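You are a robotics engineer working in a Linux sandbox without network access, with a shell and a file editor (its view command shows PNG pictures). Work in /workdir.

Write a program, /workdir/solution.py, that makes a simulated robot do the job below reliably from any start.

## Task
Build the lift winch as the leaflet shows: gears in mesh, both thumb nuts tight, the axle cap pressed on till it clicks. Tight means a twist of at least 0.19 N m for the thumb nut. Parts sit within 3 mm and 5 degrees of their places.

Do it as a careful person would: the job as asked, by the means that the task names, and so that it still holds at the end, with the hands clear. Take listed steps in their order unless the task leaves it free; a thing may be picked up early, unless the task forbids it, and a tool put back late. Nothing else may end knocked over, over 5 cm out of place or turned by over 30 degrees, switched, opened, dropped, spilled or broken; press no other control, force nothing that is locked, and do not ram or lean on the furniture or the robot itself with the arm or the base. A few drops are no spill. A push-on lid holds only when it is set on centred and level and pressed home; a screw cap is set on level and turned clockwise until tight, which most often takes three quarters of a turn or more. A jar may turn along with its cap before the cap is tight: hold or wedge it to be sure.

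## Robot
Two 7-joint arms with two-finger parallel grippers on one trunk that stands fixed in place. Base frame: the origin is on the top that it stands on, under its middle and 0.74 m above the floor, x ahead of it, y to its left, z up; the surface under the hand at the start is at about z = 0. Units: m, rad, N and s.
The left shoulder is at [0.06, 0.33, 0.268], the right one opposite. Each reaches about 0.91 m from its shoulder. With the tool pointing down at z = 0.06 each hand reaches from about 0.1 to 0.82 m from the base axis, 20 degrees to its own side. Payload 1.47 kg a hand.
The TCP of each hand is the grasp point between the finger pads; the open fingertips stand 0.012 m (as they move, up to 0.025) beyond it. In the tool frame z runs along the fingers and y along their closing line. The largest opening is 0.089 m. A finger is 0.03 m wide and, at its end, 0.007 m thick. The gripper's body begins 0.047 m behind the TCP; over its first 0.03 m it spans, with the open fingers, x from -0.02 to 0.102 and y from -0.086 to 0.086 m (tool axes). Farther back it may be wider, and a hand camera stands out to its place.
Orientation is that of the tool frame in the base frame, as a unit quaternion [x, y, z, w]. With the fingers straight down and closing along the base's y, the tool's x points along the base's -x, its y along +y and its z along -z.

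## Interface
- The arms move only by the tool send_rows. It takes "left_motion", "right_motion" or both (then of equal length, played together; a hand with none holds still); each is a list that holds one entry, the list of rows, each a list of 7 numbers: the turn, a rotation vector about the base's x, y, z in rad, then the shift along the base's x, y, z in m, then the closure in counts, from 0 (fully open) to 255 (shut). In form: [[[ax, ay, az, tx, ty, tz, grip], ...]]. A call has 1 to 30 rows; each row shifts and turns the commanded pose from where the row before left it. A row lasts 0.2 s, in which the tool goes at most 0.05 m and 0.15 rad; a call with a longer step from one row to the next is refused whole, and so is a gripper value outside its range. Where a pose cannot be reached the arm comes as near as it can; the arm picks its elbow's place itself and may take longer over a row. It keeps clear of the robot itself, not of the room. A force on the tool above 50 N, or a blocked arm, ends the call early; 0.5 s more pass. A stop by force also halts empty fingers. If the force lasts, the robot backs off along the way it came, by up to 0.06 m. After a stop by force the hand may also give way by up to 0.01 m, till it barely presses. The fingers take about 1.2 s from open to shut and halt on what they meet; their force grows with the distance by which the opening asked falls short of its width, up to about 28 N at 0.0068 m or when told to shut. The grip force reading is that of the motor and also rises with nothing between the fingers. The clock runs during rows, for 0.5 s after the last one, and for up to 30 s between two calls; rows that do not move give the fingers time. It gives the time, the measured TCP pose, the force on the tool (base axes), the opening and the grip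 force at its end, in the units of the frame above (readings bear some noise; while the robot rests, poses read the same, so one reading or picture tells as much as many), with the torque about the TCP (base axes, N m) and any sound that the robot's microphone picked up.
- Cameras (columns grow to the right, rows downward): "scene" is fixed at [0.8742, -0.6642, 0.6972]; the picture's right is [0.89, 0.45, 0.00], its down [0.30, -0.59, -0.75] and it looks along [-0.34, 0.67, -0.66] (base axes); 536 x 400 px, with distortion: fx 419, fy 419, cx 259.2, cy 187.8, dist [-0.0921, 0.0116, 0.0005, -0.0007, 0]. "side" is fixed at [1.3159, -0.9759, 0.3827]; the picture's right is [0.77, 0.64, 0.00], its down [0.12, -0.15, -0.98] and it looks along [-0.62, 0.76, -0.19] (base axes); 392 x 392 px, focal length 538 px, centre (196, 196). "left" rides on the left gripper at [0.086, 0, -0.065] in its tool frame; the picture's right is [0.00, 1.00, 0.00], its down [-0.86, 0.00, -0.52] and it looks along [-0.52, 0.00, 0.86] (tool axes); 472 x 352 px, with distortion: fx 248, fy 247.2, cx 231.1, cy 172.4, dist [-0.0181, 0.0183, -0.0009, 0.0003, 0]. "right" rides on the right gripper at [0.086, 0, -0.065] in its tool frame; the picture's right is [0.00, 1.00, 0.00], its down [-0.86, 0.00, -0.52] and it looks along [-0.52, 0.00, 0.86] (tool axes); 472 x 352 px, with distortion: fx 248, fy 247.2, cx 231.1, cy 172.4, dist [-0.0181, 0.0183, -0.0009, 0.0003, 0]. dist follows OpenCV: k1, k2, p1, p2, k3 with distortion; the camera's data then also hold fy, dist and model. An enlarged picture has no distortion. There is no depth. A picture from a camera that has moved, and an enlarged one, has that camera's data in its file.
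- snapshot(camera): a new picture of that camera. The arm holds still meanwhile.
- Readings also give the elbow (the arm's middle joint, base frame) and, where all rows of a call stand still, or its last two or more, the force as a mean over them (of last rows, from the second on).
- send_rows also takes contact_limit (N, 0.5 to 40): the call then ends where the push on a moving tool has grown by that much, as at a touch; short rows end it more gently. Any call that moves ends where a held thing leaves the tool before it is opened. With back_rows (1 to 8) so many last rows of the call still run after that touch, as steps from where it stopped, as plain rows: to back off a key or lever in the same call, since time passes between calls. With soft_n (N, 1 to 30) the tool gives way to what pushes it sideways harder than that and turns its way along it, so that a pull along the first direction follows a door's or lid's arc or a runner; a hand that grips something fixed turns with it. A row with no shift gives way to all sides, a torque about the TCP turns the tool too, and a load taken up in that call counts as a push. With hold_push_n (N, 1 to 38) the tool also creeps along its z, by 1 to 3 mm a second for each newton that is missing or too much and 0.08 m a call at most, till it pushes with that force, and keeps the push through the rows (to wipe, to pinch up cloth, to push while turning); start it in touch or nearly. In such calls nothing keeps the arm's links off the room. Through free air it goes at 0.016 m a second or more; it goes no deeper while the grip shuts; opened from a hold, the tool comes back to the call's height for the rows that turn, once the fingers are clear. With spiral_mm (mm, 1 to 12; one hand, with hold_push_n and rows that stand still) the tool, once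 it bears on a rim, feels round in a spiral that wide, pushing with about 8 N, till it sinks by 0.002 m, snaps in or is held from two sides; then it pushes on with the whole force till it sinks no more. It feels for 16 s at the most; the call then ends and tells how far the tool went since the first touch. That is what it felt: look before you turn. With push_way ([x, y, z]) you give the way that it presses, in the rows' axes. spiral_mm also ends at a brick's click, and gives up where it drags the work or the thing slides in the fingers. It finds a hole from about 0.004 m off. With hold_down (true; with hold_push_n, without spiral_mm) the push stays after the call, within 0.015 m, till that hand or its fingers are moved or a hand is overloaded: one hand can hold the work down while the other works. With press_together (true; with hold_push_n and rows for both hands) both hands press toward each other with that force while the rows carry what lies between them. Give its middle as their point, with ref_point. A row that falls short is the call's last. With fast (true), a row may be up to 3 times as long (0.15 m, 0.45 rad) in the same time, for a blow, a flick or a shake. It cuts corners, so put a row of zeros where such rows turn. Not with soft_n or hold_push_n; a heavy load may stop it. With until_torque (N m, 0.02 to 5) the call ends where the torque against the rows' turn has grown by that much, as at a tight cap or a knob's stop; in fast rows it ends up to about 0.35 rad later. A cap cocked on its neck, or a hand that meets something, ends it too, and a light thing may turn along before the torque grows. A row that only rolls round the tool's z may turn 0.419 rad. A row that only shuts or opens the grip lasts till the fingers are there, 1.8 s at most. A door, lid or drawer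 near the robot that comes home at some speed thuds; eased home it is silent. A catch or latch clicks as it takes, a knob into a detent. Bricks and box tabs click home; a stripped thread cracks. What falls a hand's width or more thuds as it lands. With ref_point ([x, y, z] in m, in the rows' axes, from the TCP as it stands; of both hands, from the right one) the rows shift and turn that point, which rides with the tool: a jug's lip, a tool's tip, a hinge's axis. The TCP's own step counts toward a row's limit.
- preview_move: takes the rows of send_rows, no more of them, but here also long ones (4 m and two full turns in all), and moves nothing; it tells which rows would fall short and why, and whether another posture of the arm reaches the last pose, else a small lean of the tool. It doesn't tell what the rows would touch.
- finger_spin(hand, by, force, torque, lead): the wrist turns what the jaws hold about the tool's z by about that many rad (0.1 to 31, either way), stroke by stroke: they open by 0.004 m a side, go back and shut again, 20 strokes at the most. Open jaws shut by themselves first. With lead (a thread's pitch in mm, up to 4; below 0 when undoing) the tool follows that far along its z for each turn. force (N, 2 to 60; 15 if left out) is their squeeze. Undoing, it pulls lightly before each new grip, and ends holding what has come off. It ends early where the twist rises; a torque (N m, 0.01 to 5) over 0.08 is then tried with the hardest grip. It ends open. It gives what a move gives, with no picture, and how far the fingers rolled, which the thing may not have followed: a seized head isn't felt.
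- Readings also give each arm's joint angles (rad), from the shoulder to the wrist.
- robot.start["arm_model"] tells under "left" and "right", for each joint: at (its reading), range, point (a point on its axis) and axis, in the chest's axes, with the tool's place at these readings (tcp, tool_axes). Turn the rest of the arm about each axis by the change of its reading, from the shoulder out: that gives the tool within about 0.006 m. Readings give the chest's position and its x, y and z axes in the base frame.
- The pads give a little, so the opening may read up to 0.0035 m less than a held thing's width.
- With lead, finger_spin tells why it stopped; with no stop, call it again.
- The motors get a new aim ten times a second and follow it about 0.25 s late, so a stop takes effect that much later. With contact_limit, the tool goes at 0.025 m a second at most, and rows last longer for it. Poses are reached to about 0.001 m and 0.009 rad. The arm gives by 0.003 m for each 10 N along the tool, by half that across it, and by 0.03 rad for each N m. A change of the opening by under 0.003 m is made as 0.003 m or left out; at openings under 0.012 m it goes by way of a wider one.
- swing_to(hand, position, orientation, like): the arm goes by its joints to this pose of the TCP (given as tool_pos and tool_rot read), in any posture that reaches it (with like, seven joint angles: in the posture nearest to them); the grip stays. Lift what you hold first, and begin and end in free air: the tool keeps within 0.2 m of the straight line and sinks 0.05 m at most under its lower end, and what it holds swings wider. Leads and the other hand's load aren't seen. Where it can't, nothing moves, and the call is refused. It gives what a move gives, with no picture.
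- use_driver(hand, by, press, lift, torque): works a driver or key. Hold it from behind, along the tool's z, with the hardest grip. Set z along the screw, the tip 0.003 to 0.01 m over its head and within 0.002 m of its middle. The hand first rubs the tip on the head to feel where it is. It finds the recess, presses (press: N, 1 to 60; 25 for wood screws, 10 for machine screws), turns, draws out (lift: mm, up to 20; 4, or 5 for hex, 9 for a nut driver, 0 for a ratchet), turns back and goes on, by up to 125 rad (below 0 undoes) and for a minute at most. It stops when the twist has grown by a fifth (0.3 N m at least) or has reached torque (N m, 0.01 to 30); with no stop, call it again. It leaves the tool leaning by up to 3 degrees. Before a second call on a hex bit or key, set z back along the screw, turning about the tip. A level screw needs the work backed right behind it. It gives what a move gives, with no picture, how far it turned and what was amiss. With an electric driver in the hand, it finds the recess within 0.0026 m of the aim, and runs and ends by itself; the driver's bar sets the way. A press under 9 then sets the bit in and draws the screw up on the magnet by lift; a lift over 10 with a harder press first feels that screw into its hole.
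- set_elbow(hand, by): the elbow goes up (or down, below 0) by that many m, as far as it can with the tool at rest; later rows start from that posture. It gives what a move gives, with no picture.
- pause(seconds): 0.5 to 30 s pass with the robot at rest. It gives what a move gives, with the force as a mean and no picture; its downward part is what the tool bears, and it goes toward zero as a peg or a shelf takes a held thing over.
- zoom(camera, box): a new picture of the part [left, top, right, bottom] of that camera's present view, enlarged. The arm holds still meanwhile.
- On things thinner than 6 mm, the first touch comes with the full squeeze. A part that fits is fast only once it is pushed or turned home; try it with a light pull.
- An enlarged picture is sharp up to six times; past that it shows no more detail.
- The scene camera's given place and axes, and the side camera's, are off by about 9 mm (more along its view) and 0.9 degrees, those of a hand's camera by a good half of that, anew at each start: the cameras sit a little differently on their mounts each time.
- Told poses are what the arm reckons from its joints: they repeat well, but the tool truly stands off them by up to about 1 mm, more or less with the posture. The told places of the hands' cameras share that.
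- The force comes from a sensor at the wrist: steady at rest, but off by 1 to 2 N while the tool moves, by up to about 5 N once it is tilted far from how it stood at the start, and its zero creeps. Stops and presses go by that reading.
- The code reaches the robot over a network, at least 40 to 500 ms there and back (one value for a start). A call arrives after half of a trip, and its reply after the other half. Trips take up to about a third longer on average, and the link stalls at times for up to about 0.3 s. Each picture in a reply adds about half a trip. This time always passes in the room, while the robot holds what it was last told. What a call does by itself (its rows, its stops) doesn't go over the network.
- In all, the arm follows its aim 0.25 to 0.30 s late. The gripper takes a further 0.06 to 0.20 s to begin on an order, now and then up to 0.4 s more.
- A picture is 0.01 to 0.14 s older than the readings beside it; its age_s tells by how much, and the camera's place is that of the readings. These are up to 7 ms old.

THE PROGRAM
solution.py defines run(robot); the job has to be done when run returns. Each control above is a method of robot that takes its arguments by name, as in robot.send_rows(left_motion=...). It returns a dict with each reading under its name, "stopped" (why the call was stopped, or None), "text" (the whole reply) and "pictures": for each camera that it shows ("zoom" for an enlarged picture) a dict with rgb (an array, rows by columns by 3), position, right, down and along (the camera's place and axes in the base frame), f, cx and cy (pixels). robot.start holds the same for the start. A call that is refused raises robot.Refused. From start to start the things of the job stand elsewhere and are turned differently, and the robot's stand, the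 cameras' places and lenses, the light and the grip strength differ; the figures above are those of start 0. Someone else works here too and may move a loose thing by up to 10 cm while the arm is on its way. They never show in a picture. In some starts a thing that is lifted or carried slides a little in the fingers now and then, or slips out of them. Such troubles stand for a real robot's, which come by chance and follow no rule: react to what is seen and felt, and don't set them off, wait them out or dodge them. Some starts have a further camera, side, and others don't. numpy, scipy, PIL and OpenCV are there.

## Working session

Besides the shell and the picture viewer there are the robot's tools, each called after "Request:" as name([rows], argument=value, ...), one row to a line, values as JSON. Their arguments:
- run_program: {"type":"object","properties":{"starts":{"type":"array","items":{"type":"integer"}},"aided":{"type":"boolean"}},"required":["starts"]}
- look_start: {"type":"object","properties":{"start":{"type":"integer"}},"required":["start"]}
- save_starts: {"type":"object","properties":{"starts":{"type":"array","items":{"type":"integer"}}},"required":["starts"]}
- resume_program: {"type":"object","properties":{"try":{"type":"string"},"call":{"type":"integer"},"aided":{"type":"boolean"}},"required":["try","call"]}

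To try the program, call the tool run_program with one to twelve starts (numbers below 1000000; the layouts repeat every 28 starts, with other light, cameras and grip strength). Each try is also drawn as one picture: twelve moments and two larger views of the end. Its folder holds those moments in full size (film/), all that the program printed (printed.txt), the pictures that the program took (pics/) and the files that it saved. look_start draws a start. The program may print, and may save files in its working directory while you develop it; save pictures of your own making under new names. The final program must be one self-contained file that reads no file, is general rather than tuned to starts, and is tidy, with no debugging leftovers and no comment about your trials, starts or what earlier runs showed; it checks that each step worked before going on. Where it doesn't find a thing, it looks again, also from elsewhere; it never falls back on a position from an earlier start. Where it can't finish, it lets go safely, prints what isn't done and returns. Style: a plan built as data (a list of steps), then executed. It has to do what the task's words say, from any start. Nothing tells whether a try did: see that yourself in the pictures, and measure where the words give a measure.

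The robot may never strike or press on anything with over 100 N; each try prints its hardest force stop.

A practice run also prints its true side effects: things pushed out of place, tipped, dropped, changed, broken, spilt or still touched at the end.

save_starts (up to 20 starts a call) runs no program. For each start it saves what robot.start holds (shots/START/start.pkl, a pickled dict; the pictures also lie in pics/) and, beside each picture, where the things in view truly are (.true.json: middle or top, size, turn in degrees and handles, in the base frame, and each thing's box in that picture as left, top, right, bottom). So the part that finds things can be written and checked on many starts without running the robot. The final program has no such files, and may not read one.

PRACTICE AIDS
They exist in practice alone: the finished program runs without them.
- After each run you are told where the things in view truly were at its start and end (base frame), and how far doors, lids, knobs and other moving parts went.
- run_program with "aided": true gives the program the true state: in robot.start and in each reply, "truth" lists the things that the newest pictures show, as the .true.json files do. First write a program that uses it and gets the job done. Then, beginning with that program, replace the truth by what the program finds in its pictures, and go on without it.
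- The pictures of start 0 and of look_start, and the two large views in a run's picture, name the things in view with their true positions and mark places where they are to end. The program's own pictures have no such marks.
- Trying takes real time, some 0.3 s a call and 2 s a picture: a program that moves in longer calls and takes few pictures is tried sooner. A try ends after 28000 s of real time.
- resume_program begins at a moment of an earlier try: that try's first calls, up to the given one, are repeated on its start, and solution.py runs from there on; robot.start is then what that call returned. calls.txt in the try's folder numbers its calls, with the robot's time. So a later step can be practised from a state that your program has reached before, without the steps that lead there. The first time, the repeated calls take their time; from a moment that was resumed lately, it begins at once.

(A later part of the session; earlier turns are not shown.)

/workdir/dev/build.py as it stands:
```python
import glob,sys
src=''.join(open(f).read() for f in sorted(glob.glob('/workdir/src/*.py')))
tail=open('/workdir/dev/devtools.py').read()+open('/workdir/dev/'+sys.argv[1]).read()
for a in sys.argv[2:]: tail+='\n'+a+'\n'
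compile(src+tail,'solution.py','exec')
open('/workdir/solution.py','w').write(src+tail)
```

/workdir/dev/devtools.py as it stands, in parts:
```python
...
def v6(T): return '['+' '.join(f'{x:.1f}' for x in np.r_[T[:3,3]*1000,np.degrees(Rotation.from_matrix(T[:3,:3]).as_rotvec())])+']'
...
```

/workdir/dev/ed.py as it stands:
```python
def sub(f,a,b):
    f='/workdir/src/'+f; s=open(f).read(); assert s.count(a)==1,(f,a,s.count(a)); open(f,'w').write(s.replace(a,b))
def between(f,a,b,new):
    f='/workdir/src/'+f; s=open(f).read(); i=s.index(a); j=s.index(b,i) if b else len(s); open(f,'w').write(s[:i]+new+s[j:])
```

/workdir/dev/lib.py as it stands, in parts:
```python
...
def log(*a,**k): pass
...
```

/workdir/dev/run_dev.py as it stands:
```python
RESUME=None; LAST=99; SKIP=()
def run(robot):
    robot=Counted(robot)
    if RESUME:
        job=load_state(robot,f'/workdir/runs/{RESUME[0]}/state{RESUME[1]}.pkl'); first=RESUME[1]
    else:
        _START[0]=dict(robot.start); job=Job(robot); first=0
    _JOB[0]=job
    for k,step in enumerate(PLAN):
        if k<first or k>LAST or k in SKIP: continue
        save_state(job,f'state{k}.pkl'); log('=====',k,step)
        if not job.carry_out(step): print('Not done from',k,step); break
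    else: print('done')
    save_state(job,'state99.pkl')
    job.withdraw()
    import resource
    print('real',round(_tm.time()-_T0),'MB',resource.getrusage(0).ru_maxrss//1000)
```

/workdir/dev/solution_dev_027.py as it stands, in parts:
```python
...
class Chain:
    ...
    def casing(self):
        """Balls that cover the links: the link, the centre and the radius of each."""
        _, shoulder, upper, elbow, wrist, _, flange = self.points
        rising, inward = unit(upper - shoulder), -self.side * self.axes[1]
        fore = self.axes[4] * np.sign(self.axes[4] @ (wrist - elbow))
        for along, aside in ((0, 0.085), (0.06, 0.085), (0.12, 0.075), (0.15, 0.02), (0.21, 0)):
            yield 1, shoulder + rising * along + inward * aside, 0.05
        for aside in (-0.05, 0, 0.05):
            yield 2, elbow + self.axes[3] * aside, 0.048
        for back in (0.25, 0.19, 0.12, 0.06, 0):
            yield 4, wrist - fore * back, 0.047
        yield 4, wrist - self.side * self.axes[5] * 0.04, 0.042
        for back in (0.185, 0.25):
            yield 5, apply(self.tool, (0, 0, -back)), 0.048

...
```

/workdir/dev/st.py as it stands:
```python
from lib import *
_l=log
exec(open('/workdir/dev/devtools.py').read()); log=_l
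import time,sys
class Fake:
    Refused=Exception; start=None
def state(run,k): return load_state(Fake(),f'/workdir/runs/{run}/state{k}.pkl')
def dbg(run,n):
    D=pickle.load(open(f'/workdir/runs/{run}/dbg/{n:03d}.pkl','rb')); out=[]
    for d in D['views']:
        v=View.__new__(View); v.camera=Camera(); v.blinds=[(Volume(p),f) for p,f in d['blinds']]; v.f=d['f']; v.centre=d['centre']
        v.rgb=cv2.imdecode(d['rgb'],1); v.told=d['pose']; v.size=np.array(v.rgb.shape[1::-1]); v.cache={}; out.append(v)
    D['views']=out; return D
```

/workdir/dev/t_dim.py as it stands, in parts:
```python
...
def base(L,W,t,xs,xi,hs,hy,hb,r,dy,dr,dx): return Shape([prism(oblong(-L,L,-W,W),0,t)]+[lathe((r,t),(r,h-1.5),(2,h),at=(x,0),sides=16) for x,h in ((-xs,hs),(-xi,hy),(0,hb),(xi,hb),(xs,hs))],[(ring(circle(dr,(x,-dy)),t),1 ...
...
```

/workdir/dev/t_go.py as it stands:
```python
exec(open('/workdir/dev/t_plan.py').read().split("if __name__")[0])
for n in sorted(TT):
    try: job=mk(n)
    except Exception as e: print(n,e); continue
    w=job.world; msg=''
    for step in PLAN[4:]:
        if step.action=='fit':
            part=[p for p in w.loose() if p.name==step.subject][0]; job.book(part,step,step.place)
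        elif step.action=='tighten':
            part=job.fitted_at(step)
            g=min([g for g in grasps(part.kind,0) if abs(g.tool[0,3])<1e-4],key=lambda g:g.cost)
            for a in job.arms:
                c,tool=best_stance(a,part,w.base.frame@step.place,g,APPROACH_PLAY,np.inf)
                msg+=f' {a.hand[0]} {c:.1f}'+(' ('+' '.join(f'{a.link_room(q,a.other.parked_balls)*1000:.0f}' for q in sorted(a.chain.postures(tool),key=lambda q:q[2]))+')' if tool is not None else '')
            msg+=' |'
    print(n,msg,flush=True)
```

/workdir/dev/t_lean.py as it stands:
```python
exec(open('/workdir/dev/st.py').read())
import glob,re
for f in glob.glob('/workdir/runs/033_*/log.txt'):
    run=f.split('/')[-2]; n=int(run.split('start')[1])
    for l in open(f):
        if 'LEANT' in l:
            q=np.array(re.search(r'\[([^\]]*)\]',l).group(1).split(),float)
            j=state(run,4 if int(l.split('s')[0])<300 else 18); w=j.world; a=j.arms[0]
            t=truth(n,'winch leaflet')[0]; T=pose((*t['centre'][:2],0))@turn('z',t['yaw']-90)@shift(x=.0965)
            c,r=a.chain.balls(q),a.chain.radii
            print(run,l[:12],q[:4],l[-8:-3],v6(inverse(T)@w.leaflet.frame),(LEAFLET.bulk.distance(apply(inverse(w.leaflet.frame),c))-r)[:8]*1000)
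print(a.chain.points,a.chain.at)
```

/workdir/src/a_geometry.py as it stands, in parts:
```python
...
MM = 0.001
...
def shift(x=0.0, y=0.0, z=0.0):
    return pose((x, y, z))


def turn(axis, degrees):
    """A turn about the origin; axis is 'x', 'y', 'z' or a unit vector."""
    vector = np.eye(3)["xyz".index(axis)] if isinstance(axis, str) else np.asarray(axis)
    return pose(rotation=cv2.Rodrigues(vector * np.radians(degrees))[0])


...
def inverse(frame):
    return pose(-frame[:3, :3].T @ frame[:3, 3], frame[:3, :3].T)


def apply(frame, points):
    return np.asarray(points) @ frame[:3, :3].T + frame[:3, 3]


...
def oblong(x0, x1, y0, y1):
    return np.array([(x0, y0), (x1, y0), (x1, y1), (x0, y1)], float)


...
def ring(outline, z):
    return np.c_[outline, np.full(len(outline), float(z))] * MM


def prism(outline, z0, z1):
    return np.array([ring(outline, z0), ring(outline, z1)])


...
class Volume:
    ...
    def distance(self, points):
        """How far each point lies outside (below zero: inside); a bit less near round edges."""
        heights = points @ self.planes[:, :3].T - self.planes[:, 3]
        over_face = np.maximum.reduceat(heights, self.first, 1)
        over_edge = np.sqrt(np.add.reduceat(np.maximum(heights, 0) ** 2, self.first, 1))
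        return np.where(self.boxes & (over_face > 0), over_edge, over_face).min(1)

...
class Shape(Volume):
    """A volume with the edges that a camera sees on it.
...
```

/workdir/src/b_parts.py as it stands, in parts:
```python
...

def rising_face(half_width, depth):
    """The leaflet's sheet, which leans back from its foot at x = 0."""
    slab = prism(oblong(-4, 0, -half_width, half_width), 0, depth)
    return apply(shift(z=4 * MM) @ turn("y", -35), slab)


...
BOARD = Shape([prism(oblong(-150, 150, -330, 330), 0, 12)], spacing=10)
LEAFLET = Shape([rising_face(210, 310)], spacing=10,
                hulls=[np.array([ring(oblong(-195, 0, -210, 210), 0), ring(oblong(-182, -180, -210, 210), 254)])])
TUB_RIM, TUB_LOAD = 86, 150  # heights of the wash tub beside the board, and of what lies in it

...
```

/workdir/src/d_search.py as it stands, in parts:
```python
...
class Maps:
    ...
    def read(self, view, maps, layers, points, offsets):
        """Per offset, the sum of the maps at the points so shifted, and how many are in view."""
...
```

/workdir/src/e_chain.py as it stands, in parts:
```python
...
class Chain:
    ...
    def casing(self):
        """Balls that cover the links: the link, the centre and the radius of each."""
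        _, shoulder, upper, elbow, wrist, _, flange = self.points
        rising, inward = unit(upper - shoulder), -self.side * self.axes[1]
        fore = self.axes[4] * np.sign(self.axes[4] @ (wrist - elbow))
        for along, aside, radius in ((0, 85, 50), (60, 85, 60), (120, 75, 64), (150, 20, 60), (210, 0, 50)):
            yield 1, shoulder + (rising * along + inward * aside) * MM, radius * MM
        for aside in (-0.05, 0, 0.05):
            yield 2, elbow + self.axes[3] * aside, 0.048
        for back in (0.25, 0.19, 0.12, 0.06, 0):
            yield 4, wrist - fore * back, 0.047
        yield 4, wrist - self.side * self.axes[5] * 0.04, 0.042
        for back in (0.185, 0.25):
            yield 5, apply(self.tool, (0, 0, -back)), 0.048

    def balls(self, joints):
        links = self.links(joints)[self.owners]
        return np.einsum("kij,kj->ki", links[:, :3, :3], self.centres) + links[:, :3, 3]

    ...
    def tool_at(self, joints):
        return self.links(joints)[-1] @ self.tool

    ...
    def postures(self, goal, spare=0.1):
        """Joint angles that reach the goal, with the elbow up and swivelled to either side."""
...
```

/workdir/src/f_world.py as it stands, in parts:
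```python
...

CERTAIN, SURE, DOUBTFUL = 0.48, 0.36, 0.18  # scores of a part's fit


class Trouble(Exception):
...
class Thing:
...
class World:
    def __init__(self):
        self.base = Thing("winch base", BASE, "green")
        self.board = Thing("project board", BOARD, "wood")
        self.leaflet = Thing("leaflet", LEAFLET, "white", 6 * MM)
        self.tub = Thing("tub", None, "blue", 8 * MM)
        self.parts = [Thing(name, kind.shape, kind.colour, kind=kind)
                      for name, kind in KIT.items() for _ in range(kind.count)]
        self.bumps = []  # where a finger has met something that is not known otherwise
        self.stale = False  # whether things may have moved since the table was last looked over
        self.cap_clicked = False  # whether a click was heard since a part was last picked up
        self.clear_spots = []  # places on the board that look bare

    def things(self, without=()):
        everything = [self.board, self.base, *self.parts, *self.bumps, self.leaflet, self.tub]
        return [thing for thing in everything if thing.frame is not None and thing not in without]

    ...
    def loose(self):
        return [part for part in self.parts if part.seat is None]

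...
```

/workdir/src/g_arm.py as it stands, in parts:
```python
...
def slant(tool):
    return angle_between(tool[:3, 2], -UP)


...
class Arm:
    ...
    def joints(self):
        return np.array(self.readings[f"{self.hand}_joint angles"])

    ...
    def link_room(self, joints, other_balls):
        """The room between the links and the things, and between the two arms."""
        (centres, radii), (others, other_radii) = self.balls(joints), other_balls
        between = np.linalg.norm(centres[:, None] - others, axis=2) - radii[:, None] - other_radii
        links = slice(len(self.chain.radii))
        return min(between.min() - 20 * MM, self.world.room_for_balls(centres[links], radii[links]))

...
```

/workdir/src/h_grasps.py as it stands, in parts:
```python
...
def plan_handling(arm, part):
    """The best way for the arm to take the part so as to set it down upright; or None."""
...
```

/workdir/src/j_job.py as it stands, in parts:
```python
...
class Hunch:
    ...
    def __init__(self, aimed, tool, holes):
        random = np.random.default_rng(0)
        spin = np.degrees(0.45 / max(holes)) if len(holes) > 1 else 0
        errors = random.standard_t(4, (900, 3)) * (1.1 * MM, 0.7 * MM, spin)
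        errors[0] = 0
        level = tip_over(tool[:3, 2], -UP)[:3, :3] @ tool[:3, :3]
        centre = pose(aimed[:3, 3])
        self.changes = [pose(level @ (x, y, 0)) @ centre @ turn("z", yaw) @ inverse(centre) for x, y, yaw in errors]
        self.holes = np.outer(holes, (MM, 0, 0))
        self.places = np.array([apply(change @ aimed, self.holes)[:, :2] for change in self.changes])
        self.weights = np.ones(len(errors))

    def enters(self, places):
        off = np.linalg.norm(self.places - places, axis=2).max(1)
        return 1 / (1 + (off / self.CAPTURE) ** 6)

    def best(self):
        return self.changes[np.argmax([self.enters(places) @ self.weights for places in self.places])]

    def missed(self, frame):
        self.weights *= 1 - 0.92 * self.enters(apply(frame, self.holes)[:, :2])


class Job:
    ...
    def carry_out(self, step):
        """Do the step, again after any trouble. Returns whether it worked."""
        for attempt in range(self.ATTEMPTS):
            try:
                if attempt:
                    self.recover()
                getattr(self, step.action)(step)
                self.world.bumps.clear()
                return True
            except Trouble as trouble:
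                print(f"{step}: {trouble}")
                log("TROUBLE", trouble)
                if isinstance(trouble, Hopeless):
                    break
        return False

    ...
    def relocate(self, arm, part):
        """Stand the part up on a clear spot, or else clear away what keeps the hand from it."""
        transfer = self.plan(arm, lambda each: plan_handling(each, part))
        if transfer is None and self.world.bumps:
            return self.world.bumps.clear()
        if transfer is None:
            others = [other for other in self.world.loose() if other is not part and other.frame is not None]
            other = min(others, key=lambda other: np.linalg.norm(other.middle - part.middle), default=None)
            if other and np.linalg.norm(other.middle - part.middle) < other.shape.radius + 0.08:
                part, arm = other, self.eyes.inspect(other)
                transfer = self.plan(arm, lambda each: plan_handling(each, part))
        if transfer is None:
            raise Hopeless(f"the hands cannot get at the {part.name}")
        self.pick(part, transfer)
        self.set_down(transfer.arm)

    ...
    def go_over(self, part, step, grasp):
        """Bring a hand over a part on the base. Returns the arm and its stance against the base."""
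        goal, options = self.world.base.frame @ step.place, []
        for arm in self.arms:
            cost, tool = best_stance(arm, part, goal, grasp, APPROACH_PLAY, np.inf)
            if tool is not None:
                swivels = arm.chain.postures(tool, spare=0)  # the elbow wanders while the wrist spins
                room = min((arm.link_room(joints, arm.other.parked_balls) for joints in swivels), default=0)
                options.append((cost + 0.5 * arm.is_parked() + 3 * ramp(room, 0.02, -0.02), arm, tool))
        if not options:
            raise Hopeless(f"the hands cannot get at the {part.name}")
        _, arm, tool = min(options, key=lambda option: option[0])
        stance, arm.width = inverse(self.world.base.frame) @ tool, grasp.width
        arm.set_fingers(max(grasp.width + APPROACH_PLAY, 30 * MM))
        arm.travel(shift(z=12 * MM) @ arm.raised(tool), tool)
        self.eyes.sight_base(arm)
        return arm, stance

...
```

View /workdir/pics/a.png

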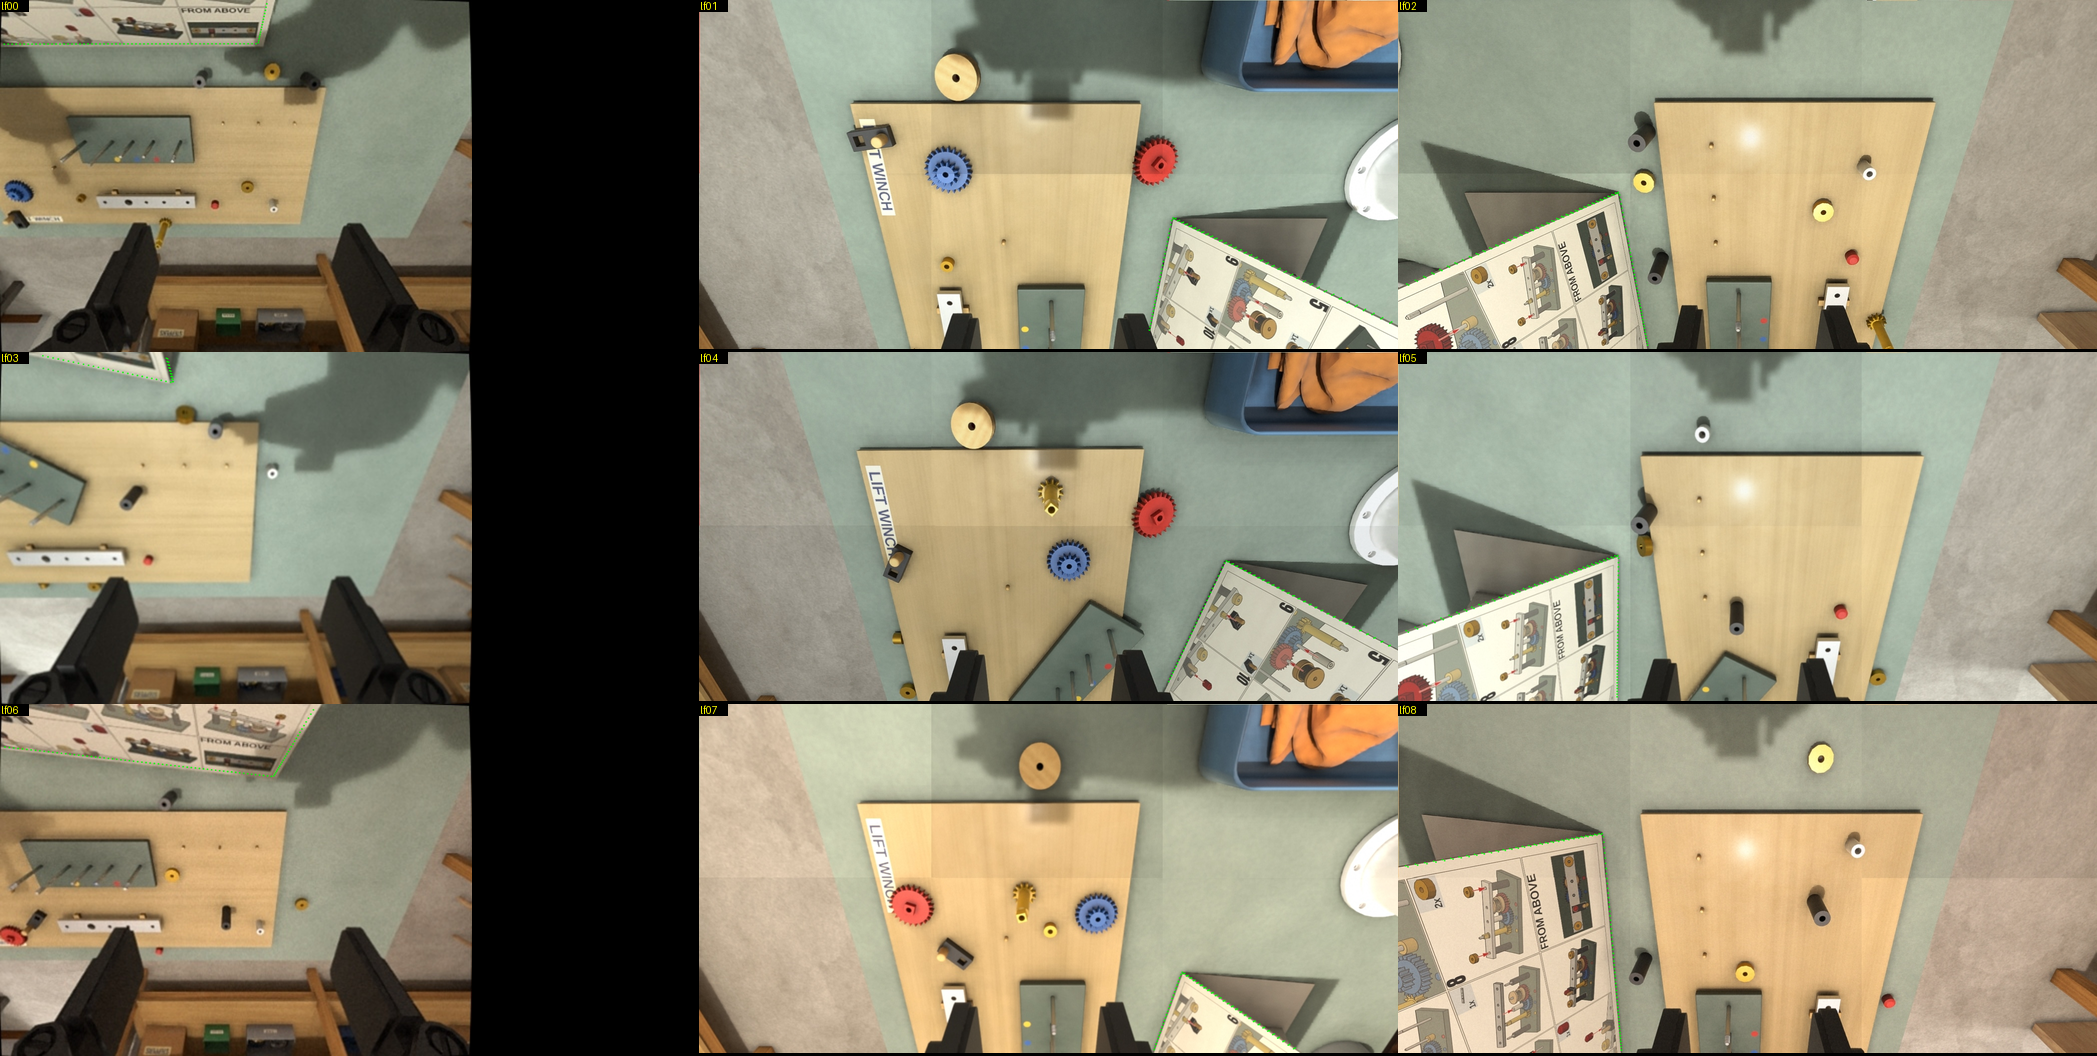

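```bash
cd /workdir/dev && export OMP_NUM_THREADS=1 OPENBLAS_NUM_THREADS=1 && cat > tmp.py <<'EOF'
from ed import *
between('b_parts.py','def rising_face','BASE = ','')
between('b_parts.py','LEAFLET = ','TUB_RIM, TUB_LOAD','''LEAFLET = Shape([apply(shift(z=3 * MM) @ turn("y", -29.5), prism(oblong(-3, 0, -210, 210), 0, 303))], spacing=10,
                hulls=[np.array([ring(oblong(-193, 0, -210, 210), 0), ring(oblong(-153, -149, -210, 210), 265)])])
''')
sub('e_chain.py','''        for along, aside, radius in ((0, 85, 50), (60, 85, 60), (120, 75, 64), (150, 20, 60), (210, 0, 50)):
            yield 1, shoulder + (rising * along + inward * aside) * MM, radius * MM
''','''        for along, aside in ((0, 0.085), (0.06, 0.085), (0.12, 0.075), (0.15, 0.02), (0.21, 0)):
            yield 1, shoulder + rising * along + inward * aside, 0.05
''')
EOF
python tmp.py; sed -n 15,32p ../src/b_parts.py; python t_lean.py; grep -h LEANT ../runs/03[03]_*/log.txt | cut -c1-260; grep -n -i "lean" ../runs/0[23]*/log.txt | grep -v LEANT | cut -c1-330 | head
```

```text
def cylinder(radius, low, high, sides=24):
    return lathe((radius, low), (radius, high), sides=sides)


def tube(radius, height):
    return Shape([cylinder(radius, 0, height)], bores(3.4, 0, height))


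BASE = Shape([prism(oblong(-104.2, 104.2, -44.5, 44.5), 0.8, 14)]
             + [lathe((3, 14), (3, top - 1.6), (2, top), at=(x, 0), sides=16) for x, top in PINS.values()],
             [(ring(circle(5.1, (x, -36), 16), 14.2), 1) for x in (-36.5, 0, 36.5)], spacing=4)
BOARD = Shape([prism(oblong(-150, 150, -330, 330), 0, 12)], spacing=10)
LEAFLET = Shape([apply(shift(z=3 * MM) @ turn("y", -29.5), prism(oblong(-3, 0, -210, 210), 0, 303))], spacing=10,
                hulls=[np.array([ring(oblong(-193, 0, -210, 210), 0), ring(oblong(-153, -149, -210, 210), 265)])])
TUB_RIM, TUB_LOAD = 86, 150  # heights of the wash tub beside the board, and of what lies in it


033_start1 135s c108 LE [ 0.71  1.06 -0.41  0.65]  11 N [1.0 2.5 0.0 -0.0 -0.0 -0.1] [ 84.05  41.87  21.21  30.22  75.43 166.71 135.36 104.01]
033_start1 138s c110 LE [0.5  0.55 0.   1.49]  11 N [1.0 2.5 0.0 -0.0 -0.0 -0.1] [ 66.57  52.28  68.47  96.83 145.97 220.23 200.73 189.29]
033_start10 1780s c970 L [ 0.47  1.13 -0.04  0.51]  36 N [-0.7 2.3 0.2 0.0 -0.0 0.3] [ 84.17  43.61  15.36  16.    63.37 146.35 124.57 102.82]
033_start10 1784s c971 L [0.45 1.11 0.04 0.81] o 6 N [-0.7 2.3 0.2 0.0 -0.0 0.3] [ 82.7   42.47  16.36  18.75  66.56 147.39 126.82 106.69]
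033_start10 1787s c973 L [0.45 1.14 0.03 0.83]  16 N [-0.7 2.3 0.2 0.0 -0.0 0.3] [ 82.7   41.32  12.89  15.07  63.47 145.2  124.61 104.04]
033_start10 1788s c974 L [0.44 1.15 0.03 0.83]  15 N [-0.7 2.3 0.2 0.0 -0.0 0.3] [ 81.96  39.98  11.09  14.04  63.04 145.14 124.95 104.75]
033_start10 1790s c975 L [0.45 1.16 0.03 0.81]  22 N [-0.7 2.3 0.2 0.0 -0.0 0.3] [ 82.7   40.58  10.58  12.63  61.47 143.42 122.86 102.29]
033_start10 1792s c976 L [0.45 1.13 0.03 0.79]  19 N [-0.7 2.3 0.2 0.0 -0.0 0.3] [ 82.7   41.69  14.04  16.3   64.49 146.05 125.44 104.93]
[[ 0.06 -0.33  0.27]
 [ 0.06 -0.33  0.27]
 [ 0.04 -0.47  0.52]
 [ 0.09 -0.45  0.54]
 [ 0.37 -0.24  0.55]
 [ 0.37 -0.24  0.55]
 [ 0.42 -0.19  0.46]] [ 1.44 -0.5  -0.86  2.1  -0.38  1.4  -2.42]
135s c108 LEANT swing_to [ 0.71  1.06 -0.41  0.65  0.29  1.5  -1.27] ['the right upper arm leant on something, up to 11 N']
138s c110 LEANT swing_to [ 0.5   0.55  0.    1.49 -0.03  1.05 -2.79] ['the right upper arm leant on something, up to 11 N']
1780s c970 LEANT swing_to [ 0.47  1.13 -0.04  0.51  0.04  1.5   0.45] ['the right upper arm leant on something, up to 36 N']
1784s c971 LEANT send_rows [ 0.45  1.11  0.04  0.81 -0.03  1.22  0.46] ['the right upper arm leant on something, up to 6 N']
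1787s c973 LEANT send_rows [ 0.45  1.14  0.03  0.83 -0.03  1.18  0.46] ['the right upper arm leant on something, up to 16 N']
1788s c974 LEANT send_rows [ 0.44  1.15  0.03  0.83 -0.03  1.16  0.46] ['the right upper arm leant on something, up to 15 N']
1790s c975 LEANT send_rows [ 0.45  1.16  0.03  0.81 -0.03  1.18  0.47] ['the right upper arm leant on something, up to 22 N']
1792s c976 LEANT send_rows [ 0.45  1.13  0.03  0.79 -0.03  1.23  0.46] ['the right upper arm leant on something, up to 19 N']
../runs/030_start5/log.txt:193:862s c402 spun None 0.0001816 12.5 [0.1 0.6 0.4] [-0.07 -0.17  0.63  2.58  0.11  0.66  0.28] [1.2 -0.3 1.6 0.1 -0.7 169.8] 989, 0.564] | the right upper arm leant on something, up to 7 N | chest position: [0.0001, -0.0002, 0.268] | chest axes: [[1.0, 0.0, 0.0], [0.0, 1.0, 0.0], [0.0, 0.0, 1.0]] | f
```

```bash
cd /workdir/dev && export OMP_NUM_THREADS=1 OPENBLAS_NUM_THREADS=1 && cat > tmp.py <<'EOF'
exec(open('/workdir/dev/st.py').read())
import glob,re
j=state('030_start5',16); a=j.arms[0]; w=j.world
def gaps(a,w,q): return ((LEAFLET.bulk.distance(apply(inverse(w.leaflet.frame),a.chain.balls(q)))-a.chain.radii)[:6]*1000).round()
q=np.array([-0.07,-0.17,0.63,2.58,0.11,0.66,0.28]); print(gaps(a,w,q)); print(apply(inverse(w.leaflet.frame),a.chain.balls(q))[:5]*1000)
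j=state('033_start10',18); a=j.arms[0]; w=j.world; q=np.array([0.45,1.11,0.04,0.81,-0.03,1.22,0.46]); print(apply(inverse(w.leaflet.frame),a.chain.balls(q))[:8]*1000)
j=state('033_start1',5); a=j.arms[0]; w=j.world; q=np.array([0.71,1.06,-0.41,0.65,0.29,1.5,-1.27]); print(apply(inverse(w.leaflet.frame),a.chain.balls(q))[:8]*1000)
# smallest gaps reached without contact in all runs: from the pictures' files no joints; use the 'spun' lines
for f in sorted(glob.glob('/workdir/runs/03[034]_*/log.txt')):
    run=f.split('/')[-2]
    try: j=state(run,14)
    except Exception: continue
    for l in open(f):
        if ' spun ' in l:
            q=np.array(re.findall(r'\[([^\]]*)\]',l)[1].split(),float)
            g=[gaps(a,j.world,q) for a in j.arms]
            t=[np.linalg.norm((a.chain.tool_at(q)-j.world.base.frame)[:2,3]) for a in j.arms]; k=int(np.argmin(t))
            if g[k].min()<25: print(run,j.arms[k].hand,q[:4],g[k],'lean' in l)
EOF
python tmp.py; ls ../runs/033_start10/film; sed -n '968,972p' ../runs/033_start10/calls.txt
```

```text
[  7.  40.  95. 145. 205. 283.]
[[-190.05 -253.21  268.03]
 [-200.16 -254.13  327.16]
 [-209.37 -265.01  386.29]
 [-209.44 -320.24  415.86]
 [-217.74 -341.08  475.  ]]
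[[-286.75 -190.75  267.82]
 [-239.54 -165.06  294.49]
 [-187.55 -148.16  321.16]
 [-137.66 -183.63  334.49]
 [ -80.89 -175.51  361.16]
 [  28.57 -170.45  349.3 ]
 [   3.92 -126.99  351.09]
 [ -20.74  -83.53  352.89]]
[[-267.76 -280.56  268.08]
 [-231.28 -243.03  297.41]
 [-187.63 -212.47  326.75]
 [-129.95 -232.04  341.41]
 [ -79.12 -208.45  370.74]
 [  28.87 -193.15  386.69]
 [   2.77 -154.2   369.3 ]
 [ -23.32 -115.25  351.92]]
030_start5 right [-0.07 -0.17  0.63  2.58] [  7.  40.  95. 145. 205. 283.] True
030_start5 right [-0.11 -0.18  0.66  2.58] [  5.  38.  93. 144. 205. 283.] False
00_0s.png
01_42s.png
02_92s.png
03_164s.png
04_268s.png
05_414s.png
06_584s.png
07_766s.png
08_946s.png
09_1165s.png
10_1483s.png
11_1833s.png
968 1774.0 s send_rows
969 1777.0 s swing_to
970 1779.9 s swing_to
971 1784.5 s send_rows
972 1784.9 s zoom
```

```bash
cd /workdir/dev && export OMP_NUM_THREADS=1 OPENBLAS_NUM_THREADS=1 && cat > tmp.py <<'EOF'
from ed import *
sub('e_chain.py','''        for along, aside in ((0, 0.085), (0.06, 0.085), (0.12, 0.075), (0.15, 0.02), (0.21, 0)):
            yield 1, shoulder + rising * along + inward * aside, 0.05
''','''        for along, aside, radius in ((0, 85, 56), (60, 85, 62), (120, 75, 70), (150, 20, 60), (210, 0, 50)):
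            yield 1, shoulder + (rising * along + inward * aside) * MM, radius * MM
''')
EOF
python tmp.py; (python t_plan.py 0 1 2 3 4 5 6 > /tmp/p1.txt 2>&1 &) ; python t_plan.py 7 8 9 10 11 12 13 > /tmp/p2.txt 2>&1; sleep 20; cat /tmp/p1.txt /tmp/p2.txt | sed 's/-0\.0/0/g'
```

```text
0 54s gear 0.4/-; coll 2.3/-; pini 0.4/0.6; gear 1.5/1.4; drum 0.1/-; spac 1.2/0.9; pill 0/0; pill -/0; plat 0.4/0.4; nut -/1.6; ti 0.6/0.6; nut -/0.9; ti 0.6/0.6; cran 2.3/-; cap -/1.2; pr 0/0; 
1 74s gear 0.5/3.2; coll 4.1/3.9; pini 0.6/-; gear 2.9/-; drum 0.3/-; spac -/1.1; pill 0.1/0; pill 0/0; plat 0.5/0.8; nut 2.7/0.9; ti 0.6/0.6; nut 2.2/0.9; ti 0.6/0.6; cran 2.1/-; cap 4.3/-; pr 0/0; 
2 47s gear 1.1/3.8; coll 3.0/2.6; pini 0.6/0.4; gear 1.4/4.0; drum 0.3/-; spac -/0.9; pill 0/0; pill -/0; plat 0.4/0.4; nut 1.0/0.9; ti 0.6/0.6; nut 1.1/0.9; ti 0.6/0.6; cran 2.1/-; cap 1.2/1.2; pr 0/0; 
3 44s gear 0.5/-; coll 2.2/-; pini 1.0/2.8; gear 3.1/-; drum 0.2/-; spac -/0.9; pill 0/0; pill 0.1/0.4; plat 0.4/0.4; nut 2.0/0.9; ti 0.6/0.6; nut 0.9/1.2; ti 0.6/0.6; cran 3.0/-; cap 2.2/1.2; pr 0/0; 
4 63s gear 0.6/-; coll 2.5/3.2; pini 0.4/-; gear 1.7/-; drum 0.2/-; spac 0.9/0.8; pill 0.2/0; pill 0/0.2; plat 0.4/1.4; nut 4.2/-; ti 0.6/0.6; nut 0.9/1.6; ti 0.6/0.7; cran 2.1/-; cap -/3.8; pr 0/0; 
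5 51s gear 0.5/0.4; coll 2.3/3.6; pini 1.7/-; gear 1.6/4.9; drum 0.3/-; spac 0.8/0.9; pill 0/0; pill 1.3/0; plat 0.8/0.4; nut 1.8/0.9; ti 0.6/0.6; nut -/0.9; ti 0.6/0.6; cran 2.2/-; cap 1.3/1.3; pr 0/0; 
6 45s gear 0.4/-; coll 2.6/-; pini 1.2/0.4; gear 1.6/-; drum 0.2/-; spac 0.8/1.3; pill 0/0; pill 1.9/0; plat 0.4/0.4; nut 1.0/0.9; ti 0.6/0.6; nut -/0.9; ti 0.6/0.6; cran 2.4/-; cap -/2.4; pr 0/0; 
7 67s gear 0.4/1.4; coll 2.2/3.9; pini 0.4/-; gear 1.5/-; drum 0.2/-; spac -/0.9; pill 0/0; pill 2.2/0; plat 0.4/0.6; nut 0.9/0.9; ti 0.6/0.6; nut -/0.9; ti 0.6/0.6; cran 2.0/-; [H 2.8/2.2]cap 1.2/1.2; pr 0/0; 
8 42s gear 0.5/0.4; coll 3.4/-; pini 0.4/0.6; gear 1.6/-; drum 0.3/-; spac 3.2/0.9; pill 0/0; pill -/0; plat 0.6/0.6; nut 1.4/0.9; ti 0.6/0.6; nut -/0.9; ti 0.6/0.6; cran 3.4/-; cap -/2.7; pr 0/0; 
9 69s gear 0.6/3.6; coll 4.6/-; pini 0.7/-; gear 1.1/-; drum 1.4/-; spac -/0.9; pill 0.3/0; pill 0.1/0.2; plat 0.9/0.4; [H 3.5/2.5]nut 1.2/0.9; ti 0.7/0.6; nut 1.0/1.0; ti 0.7/0.6; cran 3.7/-; cap 3.2/1.3; pr 0.1/0; 
10 56s gear 0.5/0.4; coll 2.6/-; pini 0.5/-; gear 1.5/-; drum 0.2/-; spac 4.5/1.2; pill 0/0; pill 0/0; plat 0.4/0.4; nut -/0.9; ti 0.6/0.6; nut 0.9/1.3; ti 0.6/0.6; cran 2.7/-; [H 2.3/1.6]cap 1.2/1.2; pr 0/0; 
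11 85s gear 0.6/-; coll 3.9/3.8; pini 0.4/0.4; gear 1.9/-; drum 0.2/-; spac -/0.9; pill 0/0; pill 0.2/0.4; plat 0.5/0.5; nut 2.3/0.9; ti 0.6/0.6; nut -/0.9; ti 0.6/0.6; [H 2.4/-]cran 2.0/2.0; cap -/1.3; pr 0/0; 
12 36s gear 0.4/0.4; coll 2.8/-; pini 0.4/-; gear 1.4/-; drum 0.1/-; spac 0.7/1.3; pill 0/0.0; pill 0.1/0; plat 0.4/0.4; nut 0.9/0.9; ti 0.6/0.6; nut 0.9/1.2; ti 0.6/0.6; cran 2.5/-; cap -/2.2; pr 0/0; 
13 38s gear 0.4/0.5; coll 2.2/2.2; pini 0.5/-; gear 1.4/-; drum 0.2/-; spac 0.9/0.9; pill 0/0; pill 0/0.6; plat 3.0/3.4; nut -/1.0; ti 0.6/0.6; nut -/1.4; ti 0.6/0.6; cran 2.8/-; cap 5.6/-; pr 0/0; 
```

```bash
cd /workdir/dev && export OMP_NUM_THREADS=1 OPENBLAS_NUM_THREADS=1 && cat > tmp.py <<'EOF'
exec(open('/workdir/dev/st.py').read())
for run,name in (('034_start3','drum gear'),('034_start9','brass collar')):
  j=state(run,99); w=j.world; p=[p for p in w.loose() if p.name==name][0]
  p.frame=shift(z=max(0,-apply(p.frame,p.shape.bulk.corners)[:,2].min()-.0005))@p.frame
  for lm,tm in ((6,8),(4,4),(2,2),(1,0)):
    w.leaflet.margin,w.tub.margin=lm*MM,tm*MM
    for a in j.arms:
        t=time.time(); T=plan_handling(a,p); print(name,lm,tm,a.hand,T and (round(T.cost,1),v6(T.pick),round(slant(T.pick))),round(time.time()-t))
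EOF
python tmp.py; python t_go.py
```

```text
drum gear 6 8 right None 7
drum gear 6 8 left None 3
drum gear 4 4 right (np.float64(7.7), '[262.4 -332.1 26.6 -11.8 -119.5 -6.8]', 60) 2
drum gear 4 4 left None 3
drum gear 2 2 right (np.float64(4.2), '[254.3 -331.4 28.2 -162.3 61.1 21.4]', 15) 2
drum gear 2 2 left None 3
drum gear 1 0 right (np.float64(3.6), '[254.3 -331.4 28.2 -162.3 61.1 21.4]', 15) 1
drum gear 1 0 left None 3
brass collar 6 8 right (np.float64(11.2), '[683.9 -154.6 31.7 174.1 -3.4 43.4]', 28) 8
brass collar 6 8 left (np.float64(11.8), '[683.9 -154.6 31.7 2.9 152.0 -0.7]', 28) 3
brass collar 4 4 right (np.float64(11.1), '[683.9 -154.6 31.7 174.1 -3.4 43.4]', 28) 3
brass collar 4 4 left (np.float64(11.7), '[683.9 -154.6 31.7 2.9 152.0 -0.7]', 28) 3
brass collar 2 2 right (np.float64(11.0), '[683.9 -154.6 31.7 174.1 -3.4 43.4]', 28) 3
brass collar 2 2 left (np.float64(11.6), '[683.9 -154.6 31.7 2.9 152.0 -0.7]', 28) 3
brass collar 1 0 right (np.float64(10.9), '[683.9 -154.6 31.7 174.1 -3.4 43.4]', 28) 3
brass collar 1 0 left (np.float64(11.5), '[683.9 -154.6 31.7 2.9 152.0 -0.7]', 28) 3
0  r 0.6 (96 110 108 78 44 12) l 0.6 (1 66 110 138 194 63) | r 0.6 (122 97 95 95 65 28) l 0.6 (81 96 100 104 110 120) |
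1  r 0.6 (190 205 82 45 9 -9) l 0.6 (34 83 80 73 45 13) | r 0.6 (80 177 197 61 29 5) l 0.6 (130 174 188 91 57 26) |
2  r 0.6 (174 114 93 63 26 -9) l 0.6 (39 92 126 138 138 42) | r 0.6 (101 106 101 78 45 10) l 0.6 (128 172 187 193 88 63) |
3  r 0.6 (168 125 103 73 36 0) l 0.6 (48 97 129 138 138 41) | r 0.6 (110 113 112 87 54 18) l 0.6 (125 166 181 184 187 61) |
4  r 0.6 (85 152 196 88 55 26) l 0.6 (84 194 82 53 19 -13) | r 0.6 (121 206 212 75 45 23) l 0.7 (3 47 53 39 15 -13) |
5  r 0.6 (112 127 131 65 30 -3) l 0.6 (121 125 125 121 84 49) | r 0.6 (124 153 78 41 5 -17) l 0.6 (82 127 138 138 80 44) |
6  r 0.6 (120 124 117 95 62 26) l 0.6 (124 160 162 164 166 172) | r 0.6 (149 125 107 76 39 3) l 0.6 (72 122 132 132 132 132) |
7  r 0.6 (187 204 207 76 45 35) l 0.6 (40 91 86 75 52 16) | r 0.6 (115 172 192 195 57 39) l 0.6 (123 168 127 99 65 29) |
8  r 0.6 (201 212 212 46 16 11) l 0.6 (32 90 86 76 52 16) | r 0.6 (73 181 201 61 31 13) l 0.6 (122 173 185 100 65 30) |
9  r 0.7 (67 84 59 32 -1 -35) l 0.6 (87 155 188 200 83 55) | r 0.7 (178 80 52 18 -18 -49) l 0.6 (65 118 121 121 121 47) |
10  r 0.6 (169 116 96 67 31 -5) l 0.6 (56 103 132 138 138 138) | r 0.6 (106 109 103 82 50 14) l 0.6 (122 158 172 176 178 182) |
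11  r 0.6 (178 190 87 55 19 -17) l 0.6 (41 94 127 138 56 31) | r 0.6 (96 101 97 71 39 5) l 0.6 (127 170 185 192 72 49) |
12  r 0.6 (97 112 110 79 45 15) l 0.6 (-27 26 68 98 121 161) | r 0.6 (112 99 97 97 63 27) l 0.6 (70 98 101 106 114 124) |
13  r 0.6 (65 92 92 67 35 3) l 0.6 (16 90 135 212 212 212) | r 0.6 (114 115 115 95 62 24) l 0.6 (103 115 117 120 123 130) |
```

```bash
cd /workdir/dev && cat > tmp.py <<'EOF'
from ed import *
sub('j_job.py','''                swivels = arm.chain.postures(tool, spare=0)  # the elbow wanders while the wrist spins
                room = min((arm.link_room(joints, arm.other.parked_balls) for joints in swivels), default=0)
''','''                room = min((arm.link_room(joints, arm.other.parked_balls) for joints in arm.chain.postures(tool)
                            if joints[2] >= 0), default=0)  # the elbow wanders that way while the wrist spins
''')
sub('j_job.py','''        if transfer is None and self.world.bumps:
            return self.world.bumps.clear()
''','''        if transfer is None and self.world.allow_closer():
            return
''')
sub('j_job.py','''                self.world.bumps.clear()
                return True
''','''                self.world.keep_wide()
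                return True
''')
sub('f_world.py','''        self.leaflet = Thing("leaflet", LEAFLET, "white", 6 * MM)
        self.tub = Thing("tub", None, "blue", 8 * MM)
''','''        self.leaflet = Thing("leaflet", LEAFLET, "white", WIDE_MARGIN)
        self.tub = Thing("tub", None, "blue", WIDE_MARGIN)
''')
sub('f_world.py','''# scores of a part's fit
''','''# scores of a part's fit
WIDE_MARGIN, CLOSE_MARGIN = 6 * MM, 2 * MM  # to keep from the leaflet and the tub
''')
sub('f_world.py','''    def things(self, without=()):''','''    def keep_wide(self):
        self.bumps.clear()
        self.leaflet.margin = self.tub.margin = WIDE_MARGIN

    def allow_closer(self):
        """Give the hands a little more room to plan in. Returns whether there was any to give."""
        if self.bumps:
            self.bumps.clear()
        elif self.leaflet.margin > CLOSE_MARGIN:
            self.leaflet.margin = self.tub.margin = CLOSE_MARGIN
        else:
            return False
        return True

    def things(self, without=()):''')
EOF
python tmp.py; cd ..; dev/lg 034_start4 190 | sed -n '/===== 17/,/===== 18/p'; for r in runs/034_start[247]; do awk '/=====/{if(s)printf "%s:%d ",s,t; s=$4; t=0} / touch /{t++} END{print ""}' $r/log.txt; done
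```

```text
1014s c530 ===== 17 fit: winch crank (yellow)
1021s c535 turn read 0.3095 [-37.9 -1.4 12.7 0 0 67.1] #82
1033s c541 candidates [(0, np.float32(0.53)), (175, np.float32(0.12)), (0, np.float32(0.54)), (0, np.float32(0.53))]
1033s c541 inspected winch crank right 0.5363 [621.6 -304.0 10.9 0 0 48.2] [621.1 -304.4 11.4 0.3 0.6 48.1] #83
1033s c541 plan winch crank right 2.158 0.0196 [0 0 30.2 0 180.0 0] [624.3 -301.0 41.1 -73.5 164.3 0] [490.5 -2.4 87.0 0.5 0 169.4]
1041s c545 last look 0.623 [0.2 0 0.1 0 0 0] #84
1046s c548 gripped winch crank 0.0199 0.0196 [0.1 0.1 0 0 0 0.2] [0.1 0.2 0.7]
1053s c554 in hand 0.5151 [-1.0 -0.2 -0.4 0 0.2 0.1] 0.5275 [-0.9 -0.2 -0.9 0 1.2 0.1] #85
1053s c555 base 0.4342 [-1.0 -0.2 -0.4 0 0 1.1] #86
1057s c558 touch [0 0 0 0 0 0] [-0.5 0.1 11.3 -0.1 -0.2 0] 86.32 [-0.1  0.1  1. ]
1060s c561 touch [0.7 0 0 0 0 0.3] [0.7 0.3 11.3 0 0.4 0] 86.34 [0.6 0.4 0.7]
1063s c564 touch [0.7 -0.6 0 0 0 0.4] [0.4 -0.4 11.0 -0.2 0 0.5] 86.03 [-0.2  0.7  0.7]
1066s c567 touch [-0.4 1.0 0 0 0 -0.2] [-0.6 0.1 11.0 -0.5 0.1 0] 86.04 [-0.1  0.2  1.1]
1069s c570 touch [0 1.2 0 0 0 -1.7] [-0.3 0.9 10.9 -0.1 0 -1.7] 85.93 [0.2 0.7 1.3]
1072s c573 touch [1.8 0 0 0 0 -1.6] [1.2 -0.3 10.3 -0.1 0 -1.7] 85.32 [0.  0.2 1.4]
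1074s c575 touch [-1.5 -0.5 0 0 0 1.0] [-0.7 -0.7 14.8 0.1 -0.1 0.5] 89.83 [-0.5  0.2 -0.2]
1076s c578 touch [2.7 0.2 0 0 0 1.9] [1.9 0.2 10.3 0.1 0 2.0] 85.32 [0.3 0.5 0.7]
1079s c581 touch [-2.2 0 0 0 0 -0.6] [-0.9 -1.0 11.1 0 -0.3 -0.4] 86.12 [-2.2  0.6  1.8]
1082s c584 touch [-2.2 0 0 0 0 -0.6] [-0.7 -1.2 11.9 0 -0.3 -0.7] 86.92 [-0.8  0.4  0.5]
1085s c587 touch [-2.2 0 0 0 0 -0.6] [-0.7 0.6 11.5 0 0 -0.4] 86.53 [-3.1  0.4  0.5]
1088s c590 touch [-2.3 -0.1 0 0 0 1.7] [-0.6 0 14.2 0.1 -0.2 1.7] 89.22 [-1.5  0.3  0.5]
1091s c593 touch [-2.3 -0.1 0 0 0 1.7] [-0.9 -0.9 10.8 0.3 -0.5 1.9] 85.81 [-2.7  0.2  1.9]
1094s c596 touch [3.5 0 0 0 0 0.6] [2.4 -0.7 10.7 -0.4 0.3 0.6] 85.73 [-0.3  0.2  1.2]
1094s c597 TROUBLE the winch crank does not find its pin
1096s c599 in hand 0.501 [-0.4 0 -0.5 0 0.5 0] 0.5266 [0 0 -1.1 0 1.0 0.1] #87
1096s c599 landing [405.6 -173.0 41.6 -89.7 155.4 0.6] [404.5 -175.4 12.0 0 0 59.9]
1105s c601 landed [-0.9 -0.6 0.9 -0.2 -0.2 0.3] [0.3 0.1 1. ]
1122s c610 turn read 0.5641 [-37.3 -0.7 13.4 0 0 146.7] #88
1128s c614 candidates [(0, np.float32(0.54)), (171, np.float32(0.17)), (0, np.float32(0.54)), (0, np.float32(0.54))]
1128s c614 inspected winch crank right 0.5432 [404.2 -175.3 11.1 0 0 59.7] [405.4 -174.9 11.1 0.2 -0.1 59.7] #89
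1128s c614 plan winch crank right 2.022 0.0196 [0 0 30.2 0 180.0 0] [406.2 -171.8 41.4 -89.6 156.1 0] [489.4 -1.6 86.5 0.5 0 160.1]
1139s c619 last look 0.6274 [-0.1 0.2 0 0 0 0] #90
1144s c622 gripped winch crank 0.0199 0.0196 [0.3 -0.5 0.1 0 -0.3 0] [0.2 0.1 1. ]
1152s c627 in hand 0.501 [-1.1 0 0 0 0.4 0.1] 0.5119 [-1.2 0 0.3 0 0.1 0.1] #91
1152s c628 base 0.4636 [0.3 0.1 0.1 0 0 -0.3] #92
1156s c631 touch [0 0 0 0 0 0] [-0.2 -0.9 11.3 0 0 0] 86.34 [-0.1  0.2  0.8]
1158s c634 touch [0.2 0.3 0 0 0 0.3] [-0.3 -0.3 11.2 -0.1 0.1 0] 86.25 [0.1 0.5 1.1]
1161s c637 touch [0.7 0.4 0 0 0 -0.4] [-0.1 -0.1 11.2 0.3 -0.1 -0.5] 86.24 [ 0.  -0.1  1.1]
1164s c640 touch [0.7 0.5 0 0 0 -0.7] [0.1 0.4 11.1 -0.1 0.2 -0.5] 86.15 [0.5 0.3 1.2]
1167s c643 touch [1.6 -0.1 0 0 0 -0.1] [1.7 -0.6 2.0 -0.1 0.1 -0.5] 77.04 [-0.2  0.1  0.5]
1168s c644 lowered 0 6 [-37.6 -0.7 74.3 0 0.1 -123.8] [-0.6  0.1  1. ]
1170s c645 reached True [-37.2 -1.1 74.2 -0.2 0.2 -90.0]
1172s c648 base 0.6279 [-0.6 -0.7 -0.2 0 0 -0.7] #93
1172s c649 gauged winch crank 0.2634 [-36.6 0.1 76.8 0 0 -86.5] #94
1172s c649 ===== 18 fit: axle cap (yellow)
1:0 2:0 3:0 4:1 5:3 6:1 7:1 8:1 9:1 10:1 11:1 12:1 13:1 14:0 15:1 16:0 17:1 18:1 
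1:0 2:0 3:0 4:1 5:1 6:1 7:1 8:1 9:1 10:1 11:1 12:1 13:1 14:0 15:1 16:0 17:19 18:1 
1:0 2:0 3:0 4:1 5:1 6:1 7:1 8:1 9:1 10:1 11:1 12:1 13:1 14:0 15:1 16:0 17:1 18:1 
```

```bash
cd /workdir/dev && cat > tmp.py <<'EOF'
from ed import *
sub('j_job.py','''        self.weights = np.ones(len(errors))
''','''        self.weights, self.tried = np.ones(len(errors)), 0
''')
sub('j_job.py','''        return self.changes[np.argmax([self.enters(places) @ self.weights for places in self.places])]

    def missed(self, frame):
        self.weights *= 1 - 0.92 * self.enters(apply(frame, self.holes)[:, :2])
''','''        self.tried = np.argmax([self.enters(places) @ self.weights for places in self.places])
        return self.changes[self.tried]

    def missed(self, frame):
        """The part did not enter at this pose, where it ended up on the last try."""
        self.weights *= 1 - 0.92 * self.enters(apply(frame, self.holes)[:, :2])
        self.weights *= 1 - 0.4 * self.enters(self.places[self.tried])
''')
EOF
python tmp.py; cd ..; python dev/build.py run_dev.py
```

```text
(no output)
```

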